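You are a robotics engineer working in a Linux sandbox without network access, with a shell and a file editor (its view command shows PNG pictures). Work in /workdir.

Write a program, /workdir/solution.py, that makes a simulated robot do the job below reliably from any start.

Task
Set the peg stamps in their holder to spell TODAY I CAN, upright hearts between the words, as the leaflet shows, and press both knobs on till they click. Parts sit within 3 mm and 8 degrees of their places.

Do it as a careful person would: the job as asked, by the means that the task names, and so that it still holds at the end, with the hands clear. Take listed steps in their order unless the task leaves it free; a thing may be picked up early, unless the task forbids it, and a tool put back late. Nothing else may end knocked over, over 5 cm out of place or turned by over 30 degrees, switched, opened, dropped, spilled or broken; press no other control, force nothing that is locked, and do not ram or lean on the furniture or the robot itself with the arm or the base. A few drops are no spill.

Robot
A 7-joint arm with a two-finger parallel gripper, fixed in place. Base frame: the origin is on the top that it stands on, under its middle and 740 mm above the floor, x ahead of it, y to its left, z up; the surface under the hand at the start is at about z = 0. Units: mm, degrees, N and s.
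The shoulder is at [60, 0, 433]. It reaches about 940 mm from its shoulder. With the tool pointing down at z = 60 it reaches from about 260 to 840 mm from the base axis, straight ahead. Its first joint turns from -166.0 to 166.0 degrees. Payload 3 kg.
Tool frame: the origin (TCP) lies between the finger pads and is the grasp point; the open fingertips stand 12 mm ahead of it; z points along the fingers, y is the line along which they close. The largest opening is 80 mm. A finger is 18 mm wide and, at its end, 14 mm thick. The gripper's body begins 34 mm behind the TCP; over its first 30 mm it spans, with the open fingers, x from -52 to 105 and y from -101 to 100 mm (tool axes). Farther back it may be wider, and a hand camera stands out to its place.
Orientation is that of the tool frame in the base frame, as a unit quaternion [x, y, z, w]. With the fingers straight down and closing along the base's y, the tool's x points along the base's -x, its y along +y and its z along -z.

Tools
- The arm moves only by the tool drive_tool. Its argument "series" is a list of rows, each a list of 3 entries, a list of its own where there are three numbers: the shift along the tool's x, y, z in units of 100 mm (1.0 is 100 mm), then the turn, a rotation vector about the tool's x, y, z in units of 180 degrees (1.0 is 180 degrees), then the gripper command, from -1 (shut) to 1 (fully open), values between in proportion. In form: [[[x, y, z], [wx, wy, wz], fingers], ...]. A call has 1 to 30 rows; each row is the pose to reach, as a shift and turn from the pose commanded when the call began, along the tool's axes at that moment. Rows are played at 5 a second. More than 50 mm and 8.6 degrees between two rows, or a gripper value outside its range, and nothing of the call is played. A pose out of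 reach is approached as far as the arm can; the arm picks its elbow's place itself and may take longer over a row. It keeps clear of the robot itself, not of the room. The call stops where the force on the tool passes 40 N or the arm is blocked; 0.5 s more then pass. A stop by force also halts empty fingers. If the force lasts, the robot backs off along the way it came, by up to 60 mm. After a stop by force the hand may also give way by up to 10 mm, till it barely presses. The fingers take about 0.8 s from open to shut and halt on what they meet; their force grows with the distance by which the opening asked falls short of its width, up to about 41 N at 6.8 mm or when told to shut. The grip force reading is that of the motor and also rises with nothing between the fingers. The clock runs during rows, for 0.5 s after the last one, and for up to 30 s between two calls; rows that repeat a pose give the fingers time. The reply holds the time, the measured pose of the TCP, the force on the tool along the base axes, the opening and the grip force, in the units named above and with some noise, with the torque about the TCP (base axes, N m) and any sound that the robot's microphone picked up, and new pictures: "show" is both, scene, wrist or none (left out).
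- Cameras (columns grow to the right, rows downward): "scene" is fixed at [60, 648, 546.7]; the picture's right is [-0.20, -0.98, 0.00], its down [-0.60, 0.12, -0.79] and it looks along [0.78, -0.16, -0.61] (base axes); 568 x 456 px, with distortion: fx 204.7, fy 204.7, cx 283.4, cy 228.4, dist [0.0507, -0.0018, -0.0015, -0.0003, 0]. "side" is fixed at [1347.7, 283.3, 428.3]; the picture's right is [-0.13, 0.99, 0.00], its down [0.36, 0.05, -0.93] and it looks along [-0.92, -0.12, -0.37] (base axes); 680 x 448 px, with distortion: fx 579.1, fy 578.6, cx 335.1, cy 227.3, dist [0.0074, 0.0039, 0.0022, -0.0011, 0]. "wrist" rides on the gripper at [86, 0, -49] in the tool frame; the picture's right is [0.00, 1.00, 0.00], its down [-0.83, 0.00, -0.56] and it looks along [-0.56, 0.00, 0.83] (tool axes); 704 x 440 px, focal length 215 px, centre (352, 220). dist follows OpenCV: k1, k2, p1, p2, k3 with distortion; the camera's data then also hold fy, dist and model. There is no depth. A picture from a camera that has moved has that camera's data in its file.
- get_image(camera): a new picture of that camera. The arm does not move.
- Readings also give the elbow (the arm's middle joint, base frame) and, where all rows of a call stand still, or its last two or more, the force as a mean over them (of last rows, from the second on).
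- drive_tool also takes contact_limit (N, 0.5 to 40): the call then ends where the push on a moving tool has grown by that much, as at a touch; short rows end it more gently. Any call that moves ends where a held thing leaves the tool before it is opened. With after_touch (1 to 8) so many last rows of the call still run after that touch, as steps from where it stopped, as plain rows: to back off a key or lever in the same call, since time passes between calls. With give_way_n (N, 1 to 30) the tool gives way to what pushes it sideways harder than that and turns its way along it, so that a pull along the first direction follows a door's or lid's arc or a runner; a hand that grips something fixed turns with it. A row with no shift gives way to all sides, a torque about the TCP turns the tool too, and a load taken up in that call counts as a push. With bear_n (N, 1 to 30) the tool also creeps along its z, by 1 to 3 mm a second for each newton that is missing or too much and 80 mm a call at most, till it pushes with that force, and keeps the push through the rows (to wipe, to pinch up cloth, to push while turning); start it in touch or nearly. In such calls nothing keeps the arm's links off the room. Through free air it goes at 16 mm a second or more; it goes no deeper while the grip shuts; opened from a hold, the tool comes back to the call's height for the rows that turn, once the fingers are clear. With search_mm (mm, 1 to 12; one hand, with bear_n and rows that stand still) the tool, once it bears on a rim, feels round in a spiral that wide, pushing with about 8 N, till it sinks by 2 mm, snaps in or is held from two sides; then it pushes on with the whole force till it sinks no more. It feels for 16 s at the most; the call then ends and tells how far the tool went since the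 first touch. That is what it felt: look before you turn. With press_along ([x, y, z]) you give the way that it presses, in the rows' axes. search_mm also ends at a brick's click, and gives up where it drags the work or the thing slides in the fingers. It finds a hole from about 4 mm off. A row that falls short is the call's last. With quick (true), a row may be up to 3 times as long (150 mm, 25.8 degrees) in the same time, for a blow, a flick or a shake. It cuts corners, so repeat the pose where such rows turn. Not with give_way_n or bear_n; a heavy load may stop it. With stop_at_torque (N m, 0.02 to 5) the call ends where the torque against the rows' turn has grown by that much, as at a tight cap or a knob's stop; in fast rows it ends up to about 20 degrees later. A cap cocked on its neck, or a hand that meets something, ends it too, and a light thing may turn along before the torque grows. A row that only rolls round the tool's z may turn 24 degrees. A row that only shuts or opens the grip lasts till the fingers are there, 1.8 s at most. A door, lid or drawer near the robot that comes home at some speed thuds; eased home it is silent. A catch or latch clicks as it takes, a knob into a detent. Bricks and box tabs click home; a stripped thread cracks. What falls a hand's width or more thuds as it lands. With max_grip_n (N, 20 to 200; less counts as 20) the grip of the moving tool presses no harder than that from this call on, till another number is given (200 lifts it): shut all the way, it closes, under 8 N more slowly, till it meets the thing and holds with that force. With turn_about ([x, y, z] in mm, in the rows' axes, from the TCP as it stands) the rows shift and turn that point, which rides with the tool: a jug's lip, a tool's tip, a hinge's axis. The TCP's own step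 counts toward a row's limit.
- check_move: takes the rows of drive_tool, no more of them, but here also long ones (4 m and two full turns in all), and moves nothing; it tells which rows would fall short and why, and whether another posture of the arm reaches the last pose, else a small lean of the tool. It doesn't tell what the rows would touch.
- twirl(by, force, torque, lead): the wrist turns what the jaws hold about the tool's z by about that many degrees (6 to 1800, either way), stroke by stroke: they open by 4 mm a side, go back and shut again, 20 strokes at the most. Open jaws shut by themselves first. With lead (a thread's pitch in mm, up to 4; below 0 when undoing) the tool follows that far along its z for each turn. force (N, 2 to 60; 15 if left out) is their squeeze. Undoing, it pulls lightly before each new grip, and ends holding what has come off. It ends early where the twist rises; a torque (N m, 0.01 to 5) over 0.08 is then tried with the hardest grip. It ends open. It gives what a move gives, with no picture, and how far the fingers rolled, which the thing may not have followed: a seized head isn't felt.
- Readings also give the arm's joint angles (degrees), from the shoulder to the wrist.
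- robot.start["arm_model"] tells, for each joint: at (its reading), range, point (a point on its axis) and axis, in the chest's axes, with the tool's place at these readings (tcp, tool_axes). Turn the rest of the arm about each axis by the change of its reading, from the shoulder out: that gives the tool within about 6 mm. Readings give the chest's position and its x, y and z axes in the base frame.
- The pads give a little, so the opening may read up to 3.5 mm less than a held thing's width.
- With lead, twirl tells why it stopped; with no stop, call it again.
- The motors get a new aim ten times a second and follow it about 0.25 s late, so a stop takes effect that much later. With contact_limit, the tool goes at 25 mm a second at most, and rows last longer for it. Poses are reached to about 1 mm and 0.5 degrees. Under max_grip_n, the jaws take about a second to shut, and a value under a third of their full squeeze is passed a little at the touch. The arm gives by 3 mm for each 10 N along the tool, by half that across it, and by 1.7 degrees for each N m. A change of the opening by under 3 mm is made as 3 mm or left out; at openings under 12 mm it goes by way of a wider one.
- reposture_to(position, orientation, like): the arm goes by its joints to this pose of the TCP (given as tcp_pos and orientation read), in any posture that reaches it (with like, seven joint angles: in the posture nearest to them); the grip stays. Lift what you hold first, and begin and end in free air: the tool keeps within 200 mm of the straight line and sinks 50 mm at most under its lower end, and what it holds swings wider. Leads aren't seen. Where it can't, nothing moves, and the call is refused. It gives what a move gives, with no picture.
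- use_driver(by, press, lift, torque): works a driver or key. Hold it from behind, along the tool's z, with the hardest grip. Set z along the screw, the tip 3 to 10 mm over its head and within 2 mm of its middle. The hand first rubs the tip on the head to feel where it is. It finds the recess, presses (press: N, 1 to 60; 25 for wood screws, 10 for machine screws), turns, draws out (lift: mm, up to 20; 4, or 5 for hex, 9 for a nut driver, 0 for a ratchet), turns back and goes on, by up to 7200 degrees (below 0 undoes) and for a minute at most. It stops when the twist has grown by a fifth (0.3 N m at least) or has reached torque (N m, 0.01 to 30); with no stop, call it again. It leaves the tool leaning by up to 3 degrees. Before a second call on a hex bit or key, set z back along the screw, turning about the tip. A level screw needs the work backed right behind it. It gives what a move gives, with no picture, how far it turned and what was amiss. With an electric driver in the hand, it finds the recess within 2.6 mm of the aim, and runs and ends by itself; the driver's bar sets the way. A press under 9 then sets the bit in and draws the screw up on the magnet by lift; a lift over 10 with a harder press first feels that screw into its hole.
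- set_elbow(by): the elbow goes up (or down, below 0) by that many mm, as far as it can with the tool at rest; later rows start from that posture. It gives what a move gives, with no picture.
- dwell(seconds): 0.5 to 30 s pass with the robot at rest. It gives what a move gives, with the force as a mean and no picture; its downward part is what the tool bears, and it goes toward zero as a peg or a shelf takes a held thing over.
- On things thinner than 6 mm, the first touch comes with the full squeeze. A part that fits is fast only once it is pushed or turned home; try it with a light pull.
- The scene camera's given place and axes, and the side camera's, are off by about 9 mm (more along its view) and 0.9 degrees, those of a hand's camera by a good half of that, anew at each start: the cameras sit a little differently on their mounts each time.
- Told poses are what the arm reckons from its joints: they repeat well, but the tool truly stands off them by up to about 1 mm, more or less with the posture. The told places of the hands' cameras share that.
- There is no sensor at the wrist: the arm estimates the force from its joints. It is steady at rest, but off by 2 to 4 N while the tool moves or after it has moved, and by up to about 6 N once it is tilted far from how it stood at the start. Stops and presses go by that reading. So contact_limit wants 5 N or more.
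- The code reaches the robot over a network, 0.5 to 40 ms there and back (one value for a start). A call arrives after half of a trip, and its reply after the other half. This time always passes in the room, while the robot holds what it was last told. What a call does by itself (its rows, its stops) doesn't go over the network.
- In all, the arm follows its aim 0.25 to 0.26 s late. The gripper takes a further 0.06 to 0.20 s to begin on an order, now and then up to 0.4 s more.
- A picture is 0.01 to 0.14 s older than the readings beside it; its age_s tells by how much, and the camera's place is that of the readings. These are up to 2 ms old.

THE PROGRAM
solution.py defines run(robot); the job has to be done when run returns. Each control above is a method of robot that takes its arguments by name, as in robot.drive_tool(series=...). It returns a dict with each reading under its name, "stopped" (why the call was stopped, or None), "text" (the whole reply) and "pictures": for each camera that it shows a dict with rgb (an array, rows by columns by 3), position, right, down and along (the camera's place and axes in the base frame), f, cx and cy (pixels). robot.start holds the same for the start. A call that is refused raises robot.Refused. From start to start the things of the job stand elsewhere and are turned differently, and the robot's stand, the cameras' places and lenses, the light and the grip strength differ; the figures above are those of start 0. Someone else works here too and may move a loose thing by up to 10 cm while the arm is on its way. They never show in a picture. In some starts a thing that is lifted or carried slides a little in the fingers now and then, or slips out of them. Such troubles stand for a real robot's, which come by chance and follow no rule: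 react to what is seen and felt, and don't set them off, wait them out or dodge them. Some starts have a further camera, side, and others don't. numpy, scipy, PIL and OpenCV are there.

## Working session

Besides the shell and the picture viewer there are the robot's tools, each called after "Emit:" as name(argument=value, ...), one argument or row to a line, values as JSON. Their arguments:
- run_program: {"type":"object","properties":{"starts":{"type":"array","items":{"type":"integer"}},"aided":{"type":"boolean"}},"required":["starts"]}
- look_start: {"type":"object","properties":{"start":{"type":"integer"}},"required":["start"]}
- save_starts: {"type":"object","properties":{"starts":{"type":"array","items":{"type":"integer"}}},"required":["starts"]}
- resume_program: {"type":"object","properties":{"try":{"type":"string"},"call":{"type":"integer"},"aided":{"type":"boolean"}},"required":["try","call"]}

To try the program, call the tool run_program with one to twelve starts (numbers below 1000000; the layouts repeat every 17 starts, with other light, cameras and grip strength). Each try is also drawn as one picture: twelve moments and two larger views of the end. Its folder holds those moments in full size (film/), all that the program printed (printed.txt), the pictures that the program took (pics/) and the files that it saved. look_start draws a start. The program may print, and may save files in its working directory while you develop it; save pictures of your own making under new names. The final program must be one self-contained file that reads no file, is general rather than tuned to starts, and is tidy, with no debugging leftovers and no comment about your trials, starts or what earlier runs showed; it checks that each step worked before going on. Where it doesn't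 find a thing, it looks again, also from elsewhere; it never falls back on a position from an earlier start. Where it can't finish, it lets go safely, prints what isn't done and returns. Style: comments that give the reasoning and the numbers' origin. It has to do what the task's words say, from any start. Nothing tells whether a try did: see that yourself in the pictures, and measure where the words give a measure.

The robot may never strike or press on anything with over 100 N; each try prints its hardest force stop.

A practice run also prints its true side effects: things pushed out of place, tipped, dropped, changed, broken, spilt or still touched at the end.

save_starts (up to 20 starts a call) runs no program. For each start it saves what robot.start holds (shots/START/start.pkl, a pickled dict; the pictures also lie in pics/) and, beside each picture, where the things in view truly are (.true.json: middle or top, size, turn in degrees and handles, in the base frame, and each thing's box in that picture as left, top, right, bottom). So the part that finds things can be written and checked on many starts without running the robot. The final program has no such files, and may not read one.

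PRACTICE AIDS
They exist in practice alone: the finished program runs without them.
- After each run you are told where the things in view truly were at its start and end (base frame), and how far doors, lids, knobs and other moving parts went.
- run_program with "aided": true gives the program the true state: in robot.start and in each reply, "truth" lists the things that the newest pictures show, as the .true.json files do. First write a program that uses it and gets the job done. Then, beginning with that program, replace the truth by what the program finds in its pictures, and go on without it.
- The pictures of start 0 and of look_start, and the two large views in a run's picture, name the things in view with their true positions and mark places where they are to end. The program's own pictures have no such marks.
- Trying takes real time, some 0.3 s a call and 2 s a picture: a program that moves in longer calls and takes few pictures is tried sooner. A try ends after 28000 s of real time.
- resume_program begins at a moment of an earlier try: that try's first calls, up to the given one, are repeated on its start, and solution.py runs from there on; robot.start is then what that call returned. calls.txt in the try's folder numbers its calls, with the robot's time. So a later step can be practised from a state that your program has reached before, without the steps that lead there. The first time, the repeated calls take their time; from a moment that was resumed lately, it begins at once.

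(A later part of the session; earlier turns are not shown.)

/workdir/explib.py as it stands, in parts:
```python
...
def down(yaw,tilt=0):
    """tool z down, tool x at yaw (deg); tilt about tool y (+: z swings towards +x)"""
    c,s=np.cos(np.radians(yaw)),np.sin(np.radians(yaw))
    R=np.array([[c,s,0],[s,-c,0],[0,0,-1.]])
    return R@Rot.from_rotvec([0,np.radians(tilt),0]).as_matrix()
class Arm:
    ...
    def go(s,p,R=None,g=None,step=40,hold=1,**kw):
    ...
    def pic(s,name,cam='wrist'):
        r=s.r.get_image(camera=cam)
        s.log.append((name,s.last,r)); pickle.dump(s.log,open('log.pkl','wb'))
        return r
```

```bash
cd /workdir; ls runs/003_start1 runs/003_start1/*/; head -12 runs/003_start1/printed.txt; head -5 runs/003_start1/calls.txt | cut -c1-300; python3 -c "
import pickle,cv2,numpy as np
L=pickle.load(open('runs/003_start1/log.pkl','rb'))
print(L[0][1]['text']); print(L[0][2]['truth'])
I={n:r['pictures']['wrist']['rgb'][:,:,::-1] for n,l,r in L}
cv2.imwrite('v/a.png',np.vstack([np.hstack([cv2.resize(I[f'leaf{i}'][::-1,::-1],None,fx=1.4,fy=1.4,interpolation=cv2.INTER_CUBIC) for i in r]) for r in ((0,1),(2,3),(6,4))]))
"
```

```text
runs/003_start1:
calls.txt
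film
film.png
log.pkl
pics
printed.txt
solution.py

runs/003_start1/film/:
00_0s.png
01_7s.png
02_7s.png
03_13s.png
04_19s.png
05_19s.png
06_27s.png
07_27s.png
08_32s.png
09_37s.png
10_37s.png
11_42s.png

runs/003_start1/pics/:
000_scene.json
000_scene.png
000_side.json
000_side.png
000_wrist.json
000_wrist.png
005_wrist.json
005_wrist.png
007_wrist.json
007_wrist.png
009_wrist.json
009_wrist.png
011_wrist.json
011_wrist.png
014_wrist.json
014_wrist.png
016_wrist.json
016_wrist.png
018_wrist.json
018_wrist.png
022_wrist.json
022_wrist.png
024_wrist.json
024_wrist.png
026_wrist.json
026_wrist.png
028_wrist.json
028_wrist.png
031_wrist.json
031_wrist.png
033_wrist.json
033_wrist.png
035_wrist.json
035_wrist.png
037_wrist.json
037_wrist.png
040_wrist.json
040_wrist.png
042_wrist.json
042_wrist.png
044_wrist.json
044_wrist.png
047_wrist.json
047_wrist.png
049_wrist.json
049_wrist.png
051_wrist.json
051_wrist.png
go [494.  20. 330.] err [-0.8 -0.3 -0.1] [-0.11  0.11  0.  ] F [3.1, -1.3, 0.5] gap 80.1 0.1 q [7.1, -10.8, -4.6, 147.3, -1.4, 43.6, 3.6] t 1.1 stop None
go [494.  20. 330.] err [ 0.  -0.2 -0.2] [ 0.32 -0.    0.08] F [-0.4, -0.4, 1.6] gap 80.1 0.0 q [-1.8, -10.7, 4.4, 147.2, 1.6, 43.5, 91.3] t 4.3 stop None
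go [494.  -54.6 238.6] err [-0.2  -0.5  -0.46] [ 0.17 -0.19 -0.12] F [1.3, -0.5, -0.1] gap 80.1 0.1 q [-94.7, -31.0, 100.4, 149.8, 10.4, 27.5, 87.3] t 7.3 stop None
go [ 600.  -157.5  236.9] err [-0.1  -0.16  0.04] [ 0.33 -0.19 -0.12] F [-0.1, 0.8, -0.2] gap 80.1 0.1 q [-130.3, -37.6, 119.9, 128.4, 13.0, 29.3, 75.1] t 8.9 stop None
go [ 494.  -157.5  236.9] err [-0.5   0.64 -0.66] [ 0.01 -0.    0.  ] F [1.5, -0.4, 0.0] gap 80.1 0.0 q [-112.9, -30.2, 104.9, 149.1, 9.3, 20.1, 76.1] t 10.3 stop None
go [ 390.  -157.5  236.9] err [-0.2   0.44 -0.26] [ 0.01 -0.    0.  ] F [-0.1, 0.3, 1.2] gap 80.1 0.1 q [-89.5, -28.7, 83.3, 167.4, 11.3, 13.4, 72.6] t 11.6 stop None
go [ 390.  -112.5  158.9] err [ 0.2   0.34 -0.62] [-0.07  0.08 -0.02] F [-0.5, -0.4, -0.1] gap 80.1 0.0 q [-114.4, -30.3, 118.2, 165.7, 11.8, 2.3, 84.9] t 13.0 stop None
go [ 494.  -112.5  158.9] err [ 0.4  -0.26  0.28] [-0.07  0.08 -0.02] F [1.2, 0.1, 0.4] gap 80.1 0.0 q [-125.0, -35.8, 125.3, 147.6, 11.8, 12.8, 83.8] t 14.4 stop None
go [ 600.  -112.5  158.9] err [-0.1  -0.16  0.08] [-0.07  0.08 -0.02] F [1.2, 0.5, -1.1] gap 80.1 0.0 q [-135.5, -43.4, 131.8, 127.3, 12.3, 23.5, 83.3] t 15.8 stop None
dict_keys(['stopped', 'text', 'taken', 'truth', 'pictures']) taken
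go [555. 112. 200.] err [-0.5  0.3  0.2] [-0.08 -0.08  0.  ] F [0.3, -0.3, 0.4] gap 80.1 0.1 q [-127.3, -21.8, 142.7, 134.9, 26.4, 30.1, 84.2] t 17.8 stop None
go [555.  60. 120.] err [-0.7 -0.2  0.2] [ 0.    0.   -0.16] F [-0.6, -0.6, 1.1] gap 80.1 0.1 q [-130.6, -36.7, 143.9, 131.4, 51.3, 26.8, 61.1] t 19.1 stop None
1 1.1 s drive_tool
2 4.3 s drive_tool
3 7.3 s drive_tool
4 7.3 s get_image
5 8.9 s drive_tool
time: 7.3
tcp_pos: [493.8, -55.1, 238.1]
orientation: [0.69, 0.688, -0.157, 0.159]
force: [1.3, -0.5, -0.1]
wrist_torque: [0.12, 0.24, 0.01]
finger_gap: 80.1
gripper_force: 0.1
joint angles: [-94.7, -31.0, 100.4, 149.8, 10.4, 27.5, 87.3]
elbow: [154.9, 168.1, 696.1]
joints allow a turn about the tool's z of: [70.0, -330.0]
chest position: [0.1, -0.0, 433.0]
chest axes: [[1.0, 0.0, 0.0], [0.0, 1.0, 0.0], [0.0, 0.0, 1.0]]
[{'name': 'stamp holder', 'centre': [555.0, 112.0, 19.0], 'size': [364.0, 48.0, 26.0], 'yaw': 178.0, 'tilt': 0, 'foot_top_z': [6.0, 32.0]}, {'name': 'letter t stamp', 'centre': [296.0, 164.0, 22.0], 'size': [23.0, 23.0, 31.0], 'yaw': -93.0, 'tilt': 0, 'foot_top_z': [6.0, 37.0]}, {'name': 'letter o stamp', 'centre': [793.0, 95.0, 22.0], 'size': [23.0, 23.0, 31.0], 'yaw': 86.0, 'tilt': 0, 'foot_top_z': [6.0, 37.0]}, {'name': 'letter d stamp', 'centre': [702.0, 232.0, 22.0], 'size': [23.0, 23.0, 31.0], 'yaw': -90.0, 'tilt': 0, 'foot_top_z': [6.0, 37.0]}, {'name': 'letter a stamp', 'centre': [239.0, 245.0, 22.0], 'size': [23.0, 23.0, 31.0], 'yaw': 172.0, 'tilt': 0, 'foot_top_z': [6.0, 37.0]}, {'name': 'letter y stamp', 'centre': [812.0, 237.0, 22.0], 'size': [23.0, 23.0, 31.0], 'yaw': 48.0, 'tilt': 0, 'foot_top_z': [6.0, 37.0]}, {'name': 'heart stamp', 'centre': [877.0, 158.0, 22.0], 'size': [23.0, 23.0, 31.0], 'yaw': -2.0, 'tilt': 0, 'foot_top_z': [6.0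, 37.0]}, {'name': 'letter i stamp', 'centre': [237.0, 175.0, 22.0], 'size': [23.0, 23.0, 31.0], 'yaw': -177.0, 'tilt': 0, 'foot_top_z': [6.0, 37.0]}, {'name': 'heart stamp', 'centre': [389.0, 241.0, 22.0], 'size': [23.0, 23.0, 31.0], 'yaw': 178.0, 'tilt': 0, 'foot_top_z': [6.0, 37.0]}, {'name': 'letter c stamp', 'centre': [807.0, 160.0, 22.0], 'size': [23.0, 23.0, 31.0], 'yaw': 88.0, 'tilt': 0, 'foot_top_z': [6.0, 37.0]}, {'name': 'letter a stamp', 'centre': [875.0, 88.0, 22.0], 'size': [23.0, 23.0, 31.0], 'yaw': -179.0, 'tilt': 0, 'foot_top_z': [6.0, 37.0]}, {'name': 'letter n stamp', 'centre': [305.0, 104.0, 22.0], 'size': [23.0, 23.0, 31.0], 'yaw': 174.0, 'tilt': 0, 'foot_top_z': [6.0, 37.0]}, {'name': 'holder knob', 'centre': [591.0, 224.0, 22.0], 'size': [29.0, 29.0, 31.0], 'yaw': 65.0, 'tilt': 0, 'foot_top_z': [6.0, 37.0]}, {'name': 'holder knob', 'centre': [499.0, 238.0, 22.0], 'size': [29.0, 29.0, 31.0], 'yaw': 178.0, 'tilt': 0, 'foot_top_z': [6.0, 37.0]}, {'name': 'prompt stamp leaflet', 'centre': [494.0, -176.0, 133.0], 'size': [420.0, 193.0, 265.0], 'yaw': 179.0, 'tilt': 0, 'foot_top_z': [0.0, 265.0]}, {'name': 'stamping board', 'centre': [556.0, 147.0, 3.0], 'size': [800.0, 330.0, 6.0], 'yaw': 178.0, 'tilt': 0, 'foot_top_z': [0.0, 6.0]}]
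```

View /workdir/v/a.png

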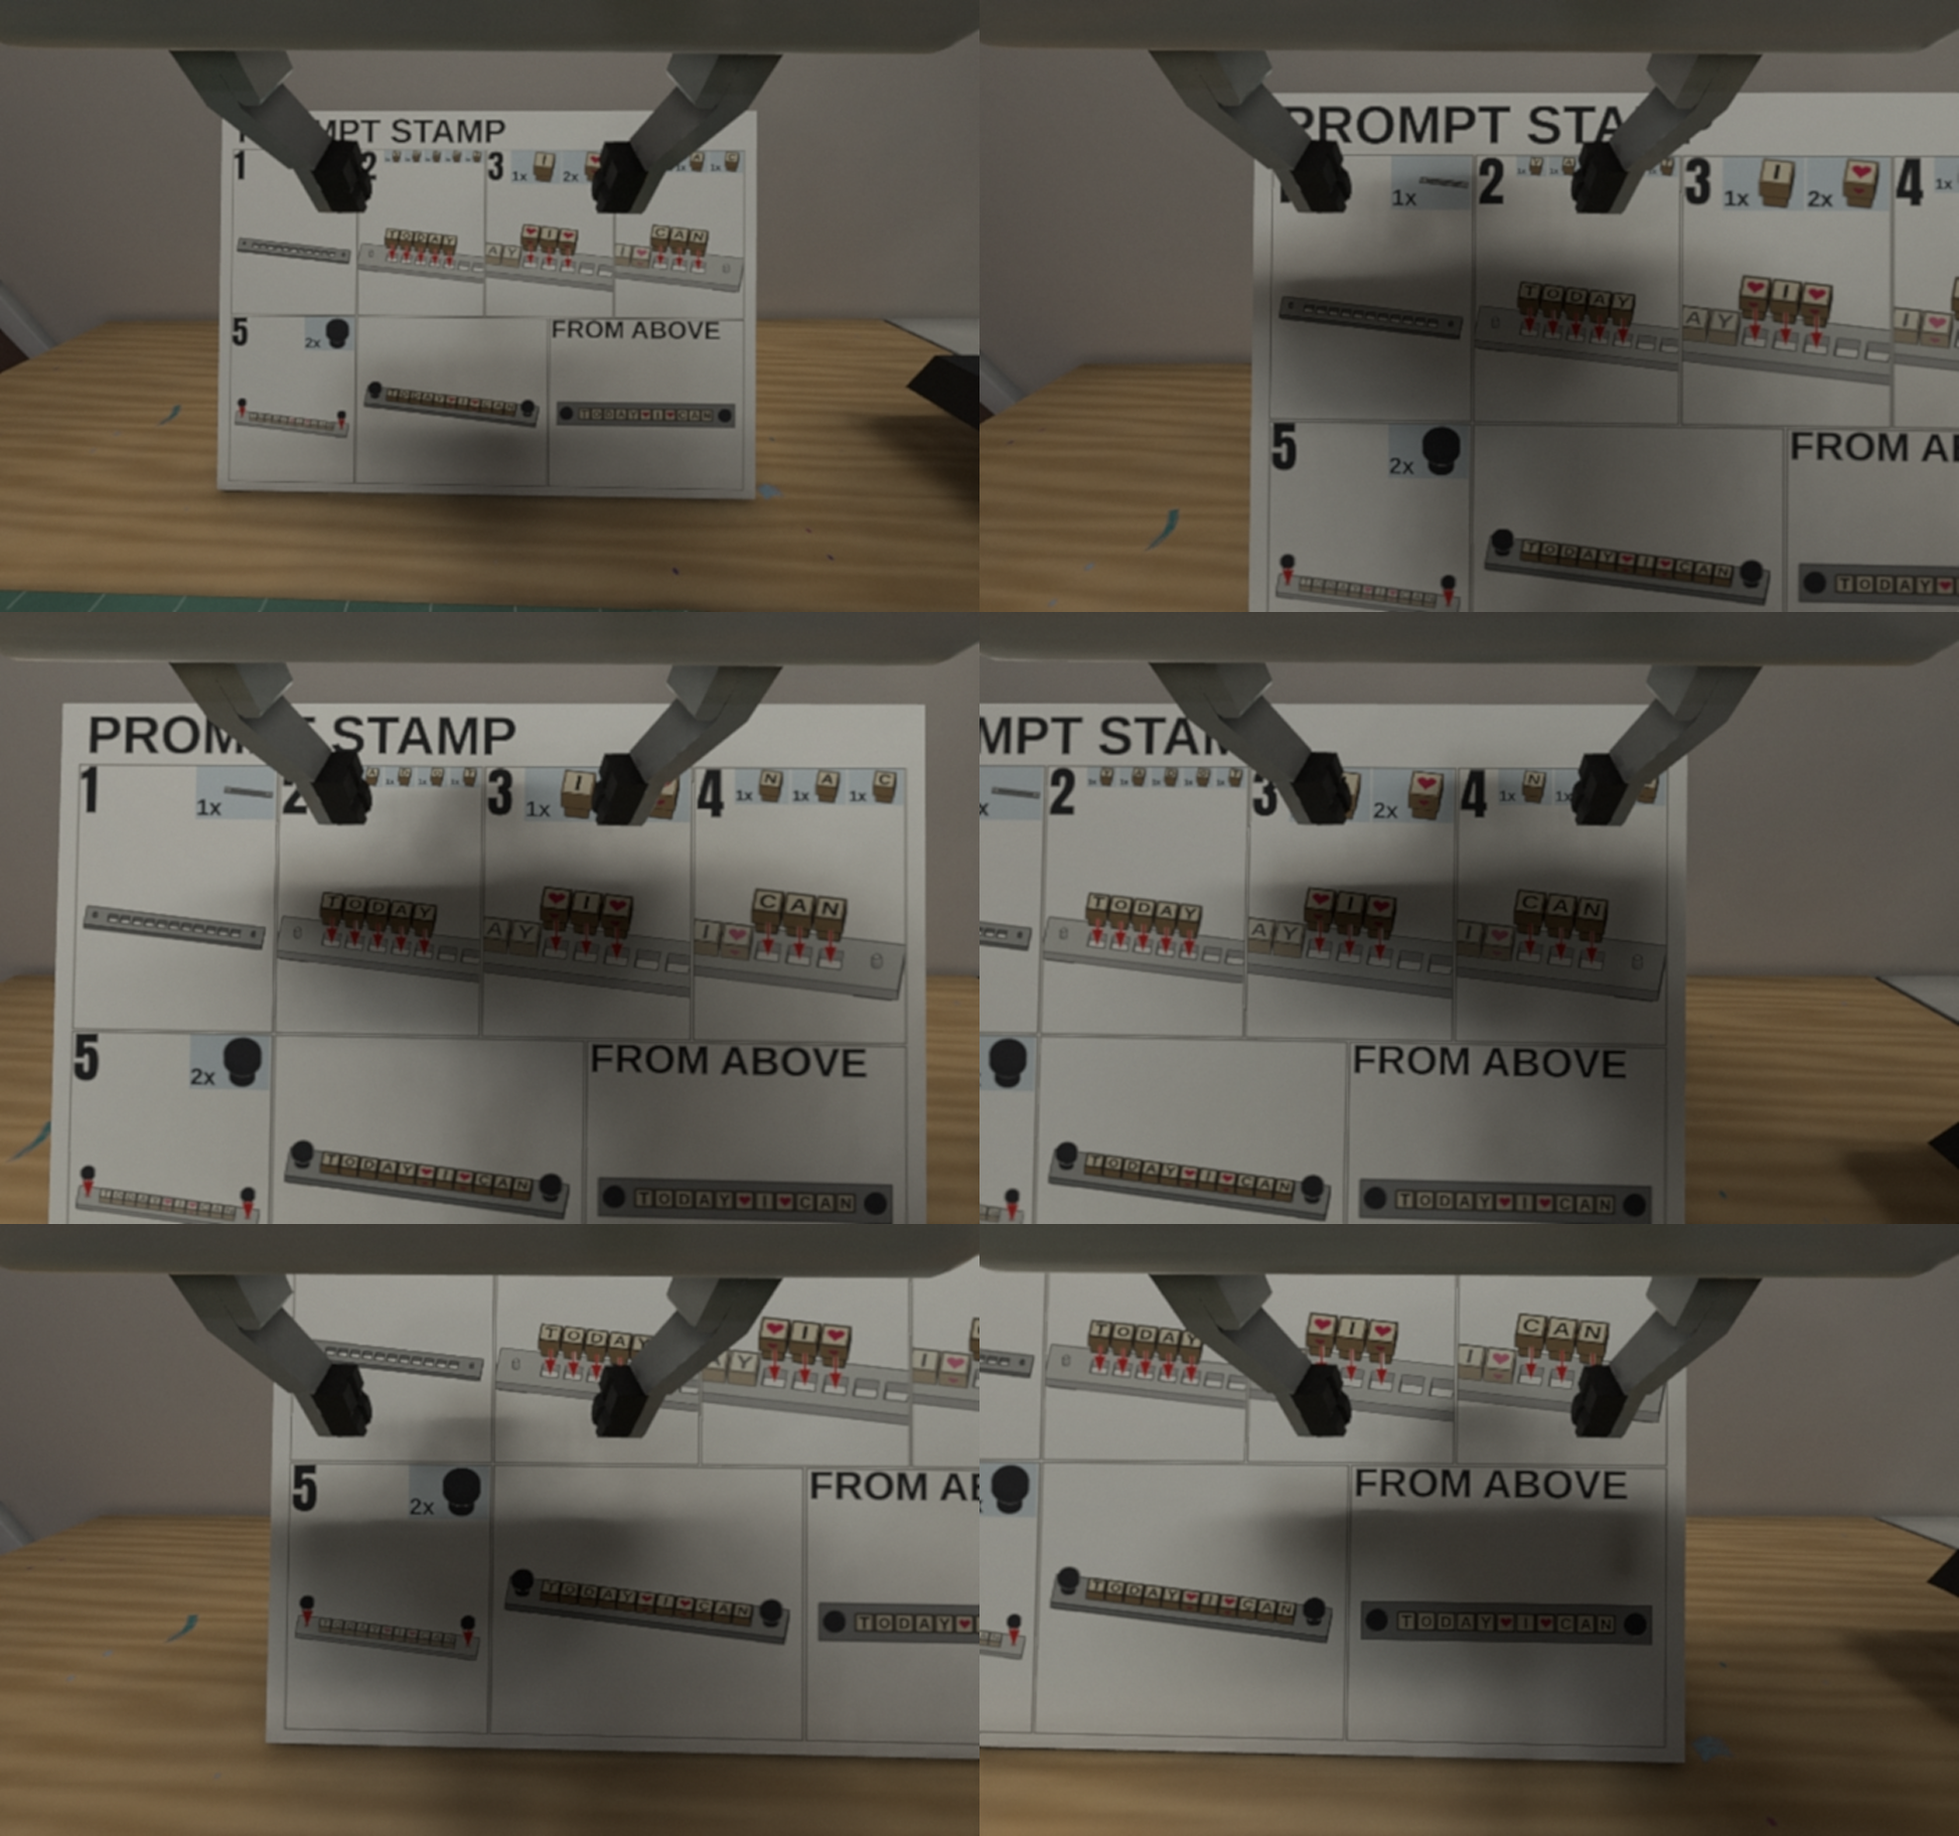

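```bash
cd /workdir; python3 -c "
import pickle,cv2,numpy as np
L=pickle.load(open('runs/003_start1/log.pkl','rb'))
I={n:r['pictures']['wrist']['rgb'][:,:,::-1] for n,l,r in L}
cv2.imwrite('v/a.png',np.vstack([np.hstack([I[f'h{i}'] for i in r]) for r in ((0,1,2),(4,5,6),(7,8,9),(10,11,13))]))
"
```

```text
(no output)
```

View /workdir/v/a.png

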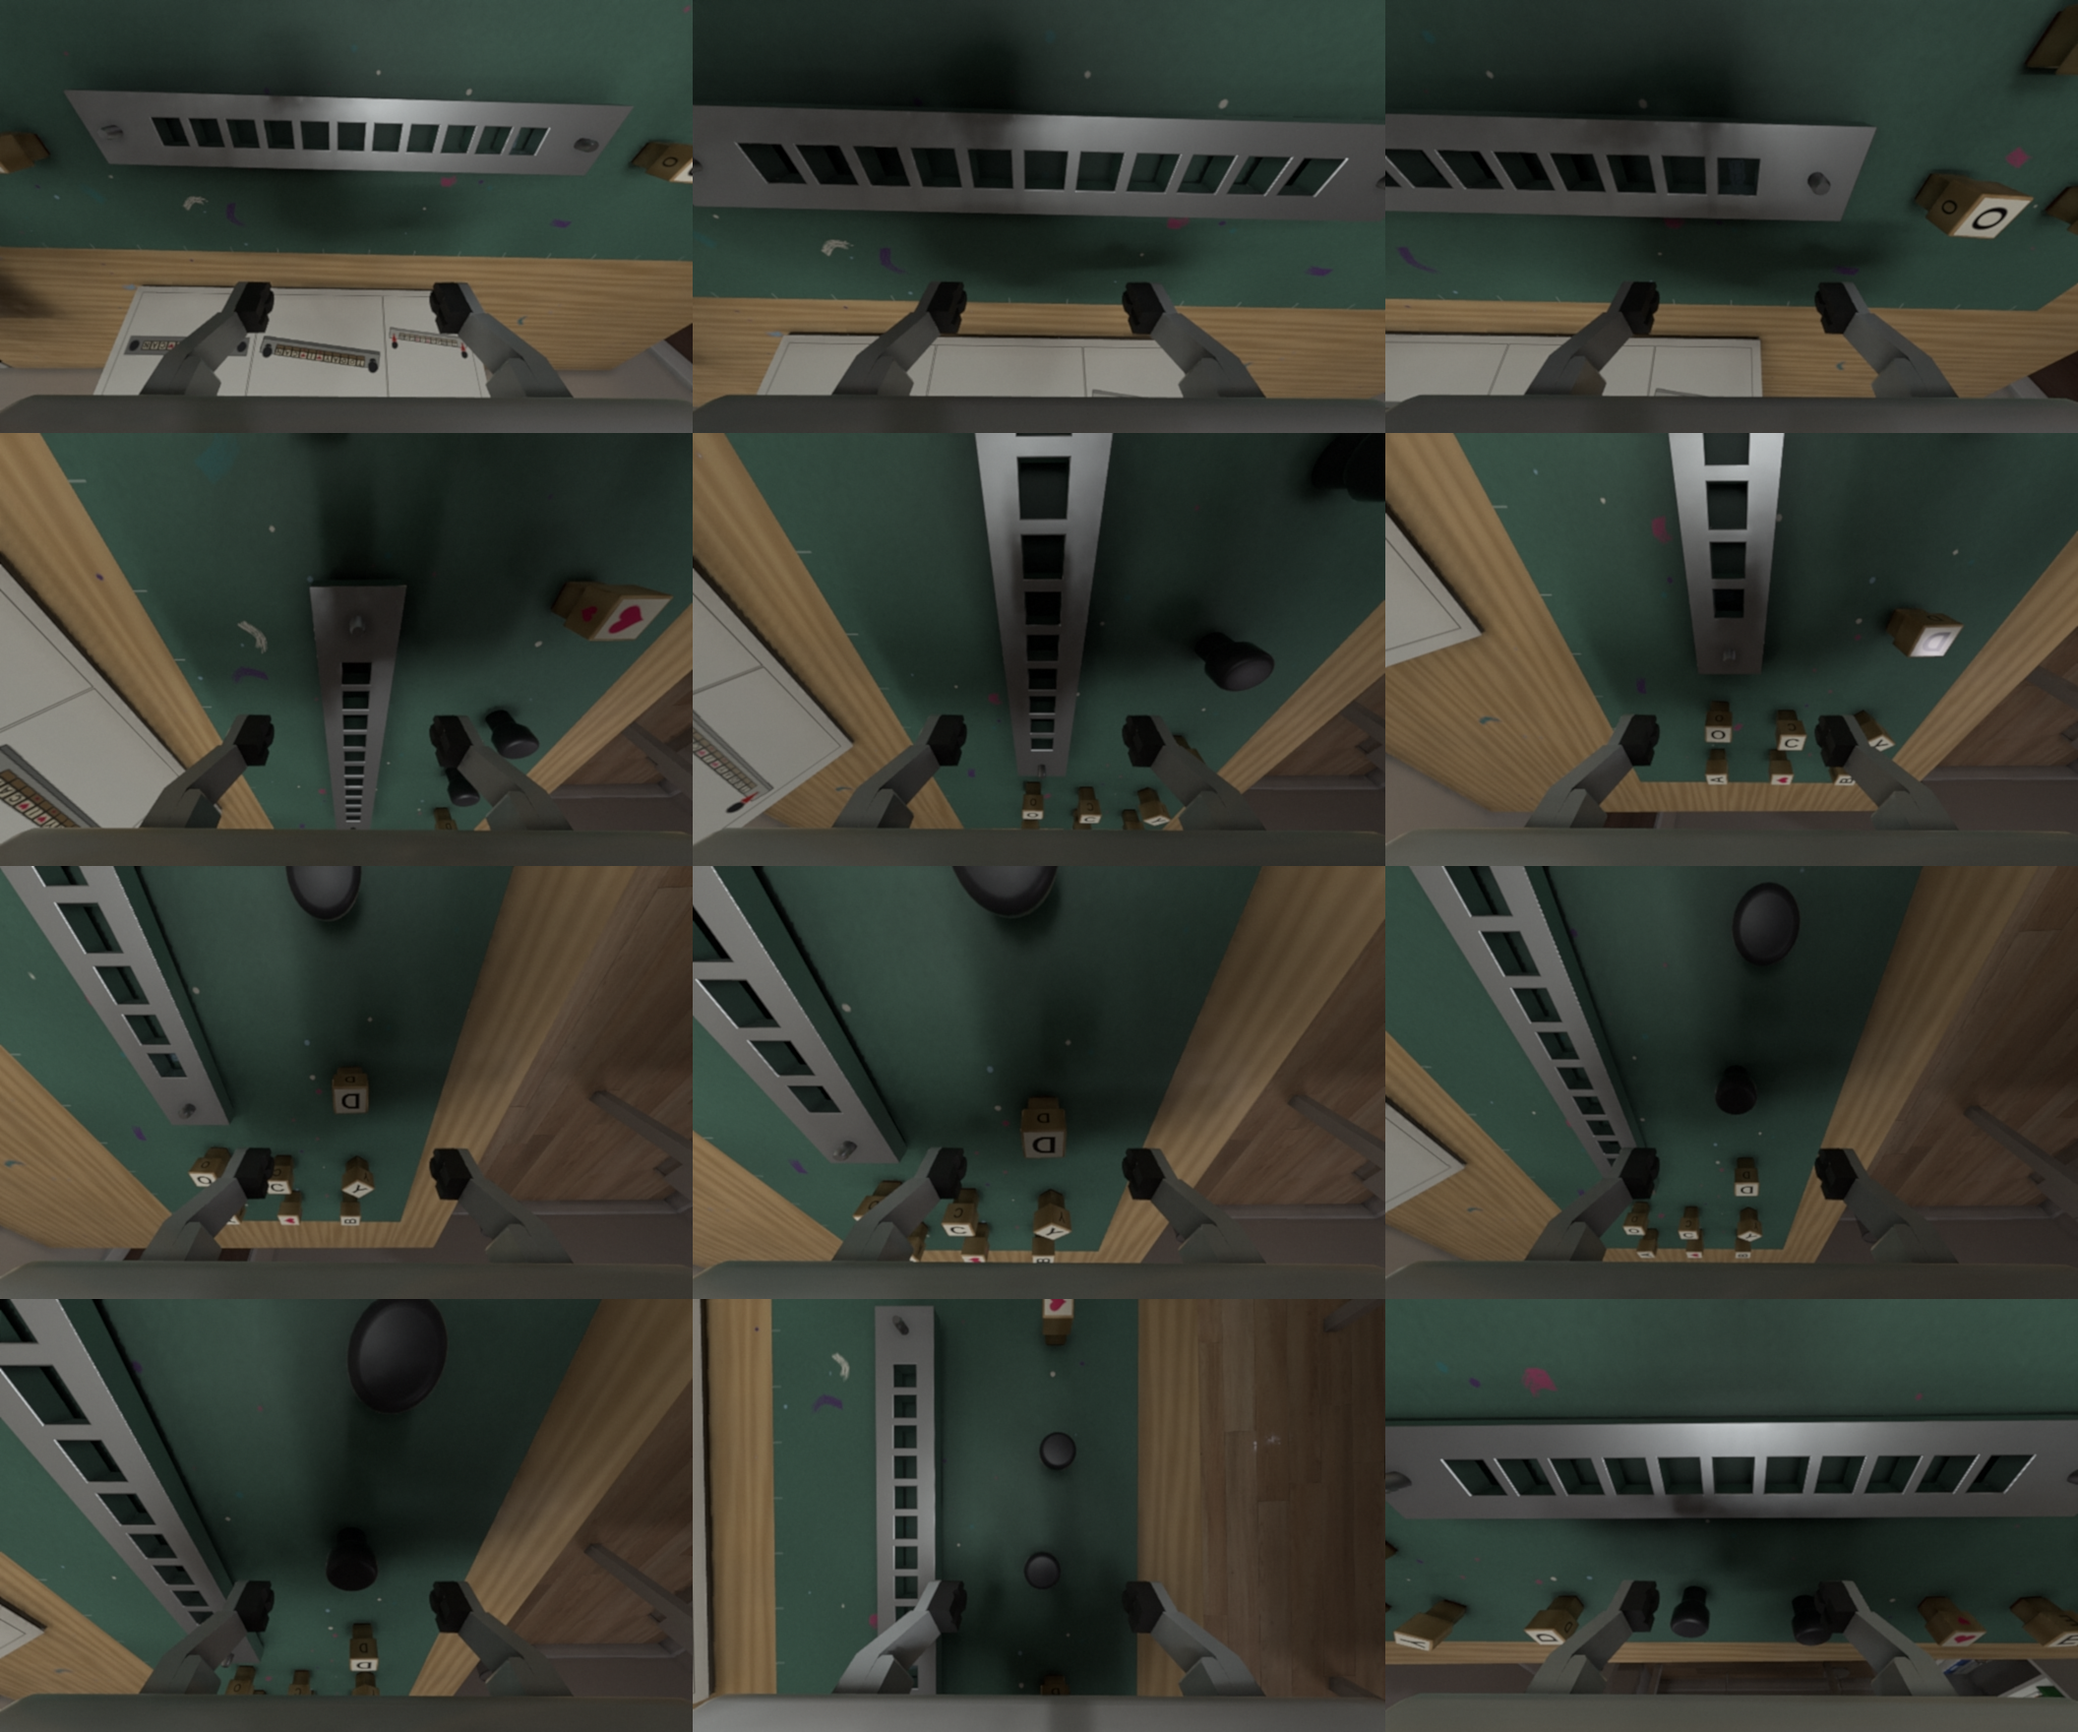

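```bash
cd /workdir; cat > fit0.py <<'E'
import pickle,cv2,numpy as np
from scipy.spatial.transform import Rotation as Rot
from scipy.ndimage import map_coordinates, gaussian_filter
from scipy.optimize import least_squares
L=pickle.load(open('runs/003_start1/log.pkl','rb'))
P={n:r['pictures']['wrist'] for n,l,r in L}
def cam(p,k):
    R=np.array([p['right'],p['down'],p['along']]).T; u,_,v=np.linalg.svd(R); R=u@v
    return p['position']+R@k[:3], R@Rot.from_rotvec(np.radians(k[3:6])).as_matrix()
def proj(p,k,X):
    c,R=cam(p,k); q=(X-c)@R; f=p['f']*(1+(k[6] if len(k)>6 else 0))
    return q[...,:2]/q[...,2:]*f+[p['cx']-.5,p['cy']-.5]
def model(h):
    x,y,yaw,z,pitch,hole,W,Ln=h
    pts=[];nrm=[];idx=[]
    def rect(cx,a,b,s,na,nb,tag):
        for sg in(-1,1):
            for t in np.linspace(-.8,.8,na): pts.append([cx+t*a/2,sg*b/2]); nrm.append([0,sg*s]); idx.append(tag)
            for t in np.linspace(-.8,.8,nb): pts.append([cx+sg*a/2,t*b/2]); nrm.append([sg*s,0]); idx.append(tag)
    rect(0,Ln,W,1,50,8,-1)
    for i in range(11): rect((i-5)*pitch,hole,hole,-1,4,4,i)
    c,s=np.cos(np.radians(yaw)),np.sin(np.radians(yaw)); R=np.array([[c,-s],[s,c]])
    p=np.array(pts)@R.T+[x,y]; n=np.array(nrm)@R.T
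    return np.c_[p,np.full(len(p),z)],np.c_[n,np.zeros(len(p))]
def search(p,k,X,N,rng):
    g=gaussian_filter(p['rgb'][:,:,0].astype(float),0.7)
    u=proj(p,k,X); T=np.cross(N,[0,0,1]); t=proj(p,k,X+T)-u; n=np.c_[-t[:,1],t[:,0]]; n/=np.linalg.norm(n,axis=1)[:,None]
    n*=np.sign(((proj(p,k,X+N)-u)*n).sum(1))[:,None]
    s=np.arange(-rng,rng+.01,.25); q=u[:,None]+s[None,:,None]*n[:,None]
    v=map_coordinates(g,[q[...,1],q[...,0]],order=3,mode='nearest'); d=-np.gradient(v,axis=1)*4
    j=d.argmax(1); jj=np.clip(j,1,len(s)-2); i=np.arange(len(j)); a,b,c=d[i,jj-1],d[i,jj],d[i,jj+1]
    off=s[jj]+.25*.5*(a-c)/np.minimum(a-2*b+c,-1e-6)
    ok=(j==jj)&(b>4)&(u[:,0]>5)&(u[:,0]<699)&(u[:,1]>5)&(u[:,1]<280)
    return u+off[:,None]*n,n,ok
if __name__=='__main__':
    names=['h0','h1','h2','h3','h4','h5','h6','h7','h9','h11','h13','h12']
    k=np.zeros(7); h=np.array([555,112,178,20,25,19.5,48,364.])
    for it,rng in enumerate([9,9,7,5,4,3,2,2,2]):
        X,N=model(h); obs=[search(P[n],k,X,N,rng) for n in names]
        def res(v):
            X,N=model(v[7:]); 
            return np.concatenate([((proj(P[n],v[:7],X)-u)*nn).sum(1)[ok] for n,(u,nn,ok) in zip(names,obs)]+[[(v[6])*(1e4 if it<7 else 0)],(v[11:]-h[4:])*(100 if it<3 else 0)])
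        r=least_squares(res,np.r_[k,h],loss='cauchy',f_scale=max(.3,rng/4)); k,h=r.x[:7],r.x[7:]
        print(it,k.round(3),h.round(2),np.median(abs(r.fun)).round(3),len(r.fun))
        if it==6: np.save('k1.npy',k)
    X,N=model(h)
    for n,(u,nn,ok) in zip(names,obs):
        def rs(v):
            hh=h.copy(); hh[:3]=v; return ((proj(P[n],k,model(hh)[0])-u)*nn).sum(1)[ok]
        r=least_squares(rs,h[:3],loss='cauchy',f_scale=.3); print(n,ok.sum(),(r.x-h[:3]).round(2),np.median(abs(r.fun)).round(2))
E
python3 fit0.py
```

```text
0 [-2.5   -0.474 -7.406 -0.347 -0.154 -0.095 -0.   ] [554.36 112.13 178.36  21.48  24.99  18.87  48.   364.  ] 0.309 1508
1 [-2.427 -0.459 -7.909 -0.435 -0.208 -0.125  0.   ] [554.41 112.11 178.39  21.7   24.97  18.87  48.01 364.  ] 0.249 2181
2 [-2.407 -0.44  -7.92  -0.432 -0.217 -0.124  0.   ] [554.41 112.11 178.39  21.74  24.97  18.88  48.01 363.99] 0.248 2186
3 [-2.402 -0.452 -7.969 -0.446 -0.217 -0.125  0.   ] [554.42 112.11 178.39  21.78  24.97  18.92  48.1  363.52] 0.252 2184
4 [-2.395 -0.449 -7.969 -0.445 -0.22  -0.125  0.   ] [554.41 112.11 178.39  21.79  24.96  18.91  48.1  363.52] 0.248 2183
5 [-2.394 -0.446 -7.974 -0.445 -0.22  -0.124  0.   ] [554.42 112.1  178.39  21.79  24.96  18.9   48.09 363.52] 0.244 2184
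6 [-2.429 -0.445 -8.003 -0.448 -0.206 -0.12   0.   ] [554.43 112.1  178.39  21.81  24.96  18.88  48.1  363.53] 0.241 2174
7 [-2.403e+00 -4.750e-01 -8.186e+00 -4.370e-01 -2.170e-01 -1.210e-01
  2.000e-03] [554.42 112.1  178.39  21.72  24.96  18.88  48.11 363.52] 0.236 2173
8 [-2.394e+00 -4.790e-01 -8.192e+00 -4.370e-01 -2.200e-01 -1.220e-01
  2.000e-03] [554.42 112.1  178.39  21.72  24.96  18.88  48.11 363.52] 0.236 2176
h0 292 [ 0.06 -0.04  0.04] 0.15
h1 272 [0.12 0.03 0.06] 0.2
h2 183 [ 0.19 -0.08  0.02] 0.14
h3 184 [-0.08  0.27  0.08] 0.22
h4 54 [ 0.   -0.36 -0.05] 0.16
h5 133 [-0.2  -0.15  0.03] 0.2
h6 95 [ 0.01  0.07 -0.03] 0.13
h7 118 [-0.18 -0.2   0.06] 0.21
h9 168 [-0.07  0.03  0.1 ] 0.16
h11 184 [ 0.04 -0.05  0.  ] 0.15
h13 274 [-0.    0.03 -0.07] 0.25
h12 214 [-0.14  0.2  -0.12] 0.16
```

```bash
cd /workdir; python3 - <<'E'
import pickle,numpy as np,json,glob
for s in range(17):
    d=pickle.load(open(f'shots/{s}/start.pkl','rb'))
    seen={}
    for f in sorted(glob.glob(f'shots/{s}/pics/*.true.json')):
        for t in json.load(open(f))['things']: seen[(t['name'],tuple(t['centre']))]=t
    out=[]
    for (n,c),t in seen.items():
        if n.endswith('stamp') and n.split()[1] not in 'ber':
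            r=np.hypot(c[0]-60,c[1]); a=(t['yaw']-np.degrees(np.arctan2(c[1],c[0]-60))+45)%90-45
            if r>770 or r<260: out.append(f"{n.replace('letter ','').replace(' stamp','')}({c[0]:.0f},{c[1]:.0f}) r{r:.0f} a{a:.0f}")
    print(s,d['chest position'],d['arm_model']['point'][0],d['arm_model']['range'][6],'; '.join(sorted(out)))
E
cat explib.py > solution.py; cat >> solution.py <<'E'
def chk(a,p,R):
    d=a.R.T@(np.array(p)-a.p); w=Rot.from_matrix(a.R.T@R).as_rotvec()
    r=a.r.check_move(series=[[list(d/100),list(w/np.pi),a.g]])
    print('CHK',np.round(p),{k:v for k,v in r.items() if k not in('truth','pictures')})
def run(robot):
    a=Arm(robot)
    # stand
    for i,(p,yaw,t) in enumerate([([330,-200,300],0,0),([350,0,300],0,0),([330,200,320],0,0)]):
        a.go(p,down(179.9 if i==0 else 90,0)) if i==0 else None
        if i==0: a.go(p,down(90)); 
        a.go(p,down(yaw,t)); a.pic(f's{i}')
    a.go([400,-100,350],down(0))
    a.go([600,-300,200],down(-25))
    u=np.array([767,-352,0])/844
    for r in (770,780,790): chk(a,np.array([60,0,35])+u*r,down(-25))
    for t in (10,20,30,40):
        for r in (810,820,830,840,850): chk(a,np.array([60,0,35])+u*r,down(-25,t))
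    chk(a,[186,104,35],down(-25)); chk(a,[186,-104,35],down(-25));chk(a,[150,-200,35],down(0));chk(a,[190,-150,35],down(0,-20))
    # side views of knob (431,-354) and stamp D (321,-351), heart (661,-360)
    a.go([500,-400,200],down(-90))
    for i,(p,yaw,t) in enumerate([([431,-354,70],-90,0),([431,-385,45],-90,0),([431,-400,45],-90,-15),([661,-400,80],-90,-15),([661,-400,45],-90,-15),([661,-360,40],-90,0),([661,-420,100],-90,0),([661,-360,90],-90,34),([661,-360,65],-90,34)]):
        a.go(p,down(yaw,t)); a.pic(f'k{i}')
    a.go([560,-280,100],down(-90,0))
    for i,(p,yaw,t) in enumerate([([494,-180,90],-90,0),([650,-200,60],-90,0),([650,-240,50],-90,0),([650,-240,60],-90,30),([600,-230,60],0,0),([400,-230,60],0,0),([400,-230,90],0,30)]):
        a.go(p,down(yaw,t)); a.pic(f'h{i}')
E
```

```text
0 [0.1, -0.1, 433.0] [60.0, 0.0, 0.0] [-209.0, 119.0] a(848,99) r794 a-2; heart(846,169) r804 a-10; i(206,150) r209 a-39; n(271,98) r233 a0
1 [0.1, -0.0, 433.0] [60.0, 0.0, 0.0] [-209.0, 119.0] a(875,88) r820 a-5; heart(877,158) r832 a-13; i(237,175) r249 a-42; y(812,237) r788 a31
2 [-0.0, 0.0, 433.1] [60.0, 0.0, 0.0] [-209.0, 119.0] a(846,112) r794 a-40; heart(859,173) r818 a-14; i(220,196) r253 a42; n(287,123) r258 a-34; y(792,245) r772 a-21
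3 [-0.1, 0.0, 433.0] [60.0, 0.0, 0.0] [-209.0, 119.0] a(186,104) r163 a13; a(739,477) r830 a5; c(267,116) r237 a39; heart(243,67) r195 a26; i(689,525) r819 a11; o(241,166) r246 a7
4 [-0.1, 0.2, 433.0] [60.0, 0.0, 0.0] [-209.0, 119.0] a(705,-490) r810 a-8; heart(757,-444) r826 a-16; y(762,-345) r782 a-22
5 [-0.0, 0.0, 433.0] [60.0, 0.0, 0.0] [-209.0, 119.0] a(829,191) r792 a-10; heart(828,261) r811 a-18; y(757,330) r771 a-24
6 [-0.1, 0.1, 433.2] [60.0, 0.0, 0.0] [-209.0, 119.0] a(714,-490) r817 a-5; heart(766,-416) r819 a-25; i(308,10) r248 a-42; y(763,-341) r781 a-19
7 [-0.0, 0.1, 433.0] [60.0, 0.0, 0.0] [-209.0, 119.0] a(851,81) r795 a-8; heart(848,171) r806 a-6; n(283,131) r259 a-39
8 [0.0, -0.1, 433.2] [60.0, 0.0, 0.0] [-209.0, 119.0] a(841,186) r803 a-14; heart(851,275) r837 a44; y(781,331) r793 a-29
9 [0.0, 0.1, 432.9] [60.0, 0.0, 0.0] [-209.0, 119.0] a(183,-202) r237 a44; a(827,-352) r844 a-11; i(813,-294) r808 a25
10 [-0.0, 0.0, 432.9] [60.0, 0.0, 0.0] [-209.0, 119.0] a(189,123) r178 a1; a(759,446) r829 a3; c(288,117) r256 a15; heart(250,67) r201 a-7; i(712,498) r820 a10; o(224,172) r238 a-12
11 [-0.0, 0.1, 432.8] [60.0, 0.0, 0.0] [-209.0, 119.0] a(884,125) r833 a-4; heart(867,187) r828 a-13; y(797,257) r781 a-19
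12 [0.3, -0.1, 433.1] [60.0, 0.0, 0.0] [-209.0, 119.0] a(720,-458) r803 a-8; heart(770,-409) r819 a-16; y(766,-326) r778 a-28
13 [0.0, -0.0, 433.1] [60.0, 0.0, 0.0] [-209.0, 119.0] a(173,-168) r202 a-7; a(846,-295) r840 a31; heart(173,-217) r245 a43; i(832,-242) r809 a21; o(253,-150) r244 a-24
14 [-0.0, 0.1, 433.1] [60.0, 0.0, 0.0] [-209.0, 119.0] a(699,-501) r812 a-4; heart(744,-467) r828 a32; i(300,-13) r240 a44; n(294,-99) r254 a-26; y(738,-365) r770 a-11
15 [-0.1, -0.0, 432.9] [60.0, 0.0, 0.0] [-209.0, 119.0] a(741,-365) r773 a-26; a(84,-245) r246 a-3; o(134,-244) r255 a22
16 [-0.2, 0.0, 433.1] [60.0, 0.0, 0.0] [-209.0, 119.0] a(314,-2) r254 a42; a(694,-512) r815 a13; heart(740,-485) r835 a-7; i(267,-70) r219 a-4; n(263,-133) r243 a-44; y(735,-386) r778 a-12
```

Emit:
run_program(
  starts=[9],
  aided=true,
)

```text
start 9: the program ran to its end; ended at 41 s after 71 calls; force stops 0; side effects: pressed on wally- with the arm or base; picture: runs/004_start9/film.png
truly, at the start (base frame, mm): stamp holder middle [494.0, -231.0, 19.0], turned -1.0 degrees; letter t stamp middle [739.0, -281.0, 22.0], turned 81.0 degrees; letter o stamp middle [245.0, -209.0, 22.0], turned 3.0 degrees; letter d stamp middle [321.0, -351.0, 22.0], turned 89.0 degrees; letter a stamp middle [827.0, -352.0, 22.0], turned -126.0 degrees; letter y stamp middle [241.0, -349.0, 22.0], turned -1.0 degrees; heart stamp middle [165.0, -263.0, 22.0], turned -54.0 degrees; letter i stamp middle [813.0, -294.0, 22.0], turned 4.0 degrees; heart stamp middle [661.0, -360.0, 22.0], turned -1.0 degrees; letter c stamp middle [243.0, -279.0, 22.0], turned -91.0 degrees; letter a stamp middle [183.0, -202.0, 22.0], turned -15.0 degrees; letter n stamp middle [745.0, -222.0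, 22.0], turned -5.0 degrees; holder knob middle [431.0, -354.0, 22.0], turned -1.0 degrees; holder knob middle [551.0, -357.0, 22.0], turned -1.0 degrees; letter b stamp middle [171.0, -348.0, 22.0], turned -1.0 degrees; stamping board middle [493.0, -266.0, 3.0], turned -1.0 degrees
truly, at the end (base frame, mm): stamp holder middle [494.0, -231.0, 19.0], turned -1.0 degrees; letter t stamp middle [739.0, -281.0, 22.0], turned 81.0 degrees; letter o stamp middle [245.0, -209.0, 22.0], turned 3.0 degrees; letter d stamp middle [321.0, -351.0, 22.0], turned 89.0 degrees; letter a stamp middle [827.0, -352.0, 22.0], turned -126.0 degrees; letter y stamp middle [241.0, -349.0, 22.0], turned -1.0 degrees; heart stamp middle [165.0, -263.0, 22.0], turned -54.0 degrees; letter i stamp middle [813.0, -294.0, 22.0], turned 4.0 degrees; heart stamp middle [661.0, -360.0, 22.0], turned -1.0 degrees; letter c stamp middle [243.0, -279.0, 22.0], turned -91.0 degrees; letter a stamp middle [183.0, -202.0, 22.0], turned -15.0 degrees; letter n stamp middle [745.0, -222.0, 22.0], turned -5.0 degrees; holder knob middle [431.0, -354.0, 22.0], turned -1.0 degrees; holder knob middle [551.0, -357.0, 22.0], turned -1.0 degrees; stamping board middle [493.0, -266.0, 3.0], turned -1.0 degrees; letter b stamp middle [171.0, -348.0, 22.0], turned -1.0 degrees
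, 1.0, 0.0], [0.0, 0.0, 1.0]]
hardest press of base, trunk or arm so far: 139 N
stops so far: 7
stopped in row 3: the arm was blocked (upper arm on something outside); the commanded pose is now the measured one
go [ 661. -360.   65.] err [-164.7   54.1   97.7] [16.96  8.51 56.23] F [-1.5, -1.2, 0.0] gap 79.9 0.0 q [-148.3, -49.9, 120.2, 130.5, 90.4, 35.6, 118.6] t 28.1 stop None
go [ 560. -280.  100.] err [-64.9 -25.7  63.8] [-14.22  -8.29  56.2 ] F [-1.5, -0.9, 0.6] gap 79.9 0.1 q [-148.2, -49.7, 120.1, 130.7, 90.4, 35.6, 118.5] t 28.9 stop None
go [ 494. -180.   90.] err [-113.3 -130.    36.7] [-13.97  -8.05  56.32] F [0.4, -0.7, -1.1] gap 79.9 0.1 q [-151.9, -48.6, 121.7, 142.0, 105.7, 36.3, 96.4] t 30.4 stop None
go [ 650. -200.   60.] err [-160.8    6.4   44.6] [-13.89  -7.96  56.33] F [-1.2, -1.4, -0.1] gap 79.9 0.0 q [-140.5, -49.3, 131.2, 135.3, 104.0, 26.0, 117.7] t 32.1 stop None
go [ 650. -240.   50.] err [-126.5   22.8   55.6] [-13.98  -8.56  56.67] F [-1.5, -1.7, -0.7] gap 79.9 0.0 q [-163.7, -40.7, 150.1, 128.7, 90.8, 12.3, 118.9] t 33.4 stop None
go [ 650. -240.   60.] err [-129.1   21.4   53.3] [-7.93 -5.18 56.41] F [-0.4, -0.2, -0.2] gap 79.9 0.0 q [-141.1, -53.2, 129.9, 130.9, 153.9, 25.2, 74.5] t 36.0 stop stopped in row 5: the arm was blocked (upper arm on something outside); the commanded pose is now the measured one
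time: 36.0
tcp_pos: [520.9, -218.6, 113.3]
orientation: [0.902, -0.273, 0.322, 0.09]
force: [-0.4, -0.2, -0.2]
wrist_torque: [0.13, 0.07, 0.16]
finger_gap: 79.9
gripper_force: 0.0
joint angles: [-141.1, -53.2, 129.9, 130.9, 153.9, 25.2, 74.5]
elbow: [321.0, 129.1, 580.1]
joints allow a turn about the tool's z of: [60.0, -330.0]
the upper arm leant on something, up to 59 N
chest position: [0.0, 0.1, 432.9]
chest axes: [[1.0, 0.0, 0.0], [0.0, 1.0, 0.0], [0.0, 0.0, 1.0]]
hardest press of base, trunk or arm so far: 139 N
stops so far: 8
stopped in row 5: the arm was blocked (upper arm on something outside); the commanded pose is now the measured one
go [ 600. -230.   60.] err [ 0.  -0.3  0. ] [ 0.23  0.11 -0.11] F [0.2, -0.3, 2.0] gap 79.9 0.0 q [-148.6, -71.9, 124.3, 106.8, 79.7, 53.1, 113.7] t 38.1 stop None
go [ 400. -230.   60.] err [0.1 0.2 0. ] [ 0.11 -0.11 -0.11] F [-0.1, -0.4, 1.9] gap 79.9 0.0 q [-142.0, -61.9, 125.7, 138.3, 95.7, 46.2, 86.7] t 39.9 stop None
go [ 400. -230.   90.] err [ 0.4 -0.5  0.6] [0.19 0.09 0.17] F [-1.7, 0.7, 0.9] gap 79.9 0.1 q [-144.4, -54.0, 122.7, 148.7, 130.7, 57.1, 52.2] t 41.4 stop None
```

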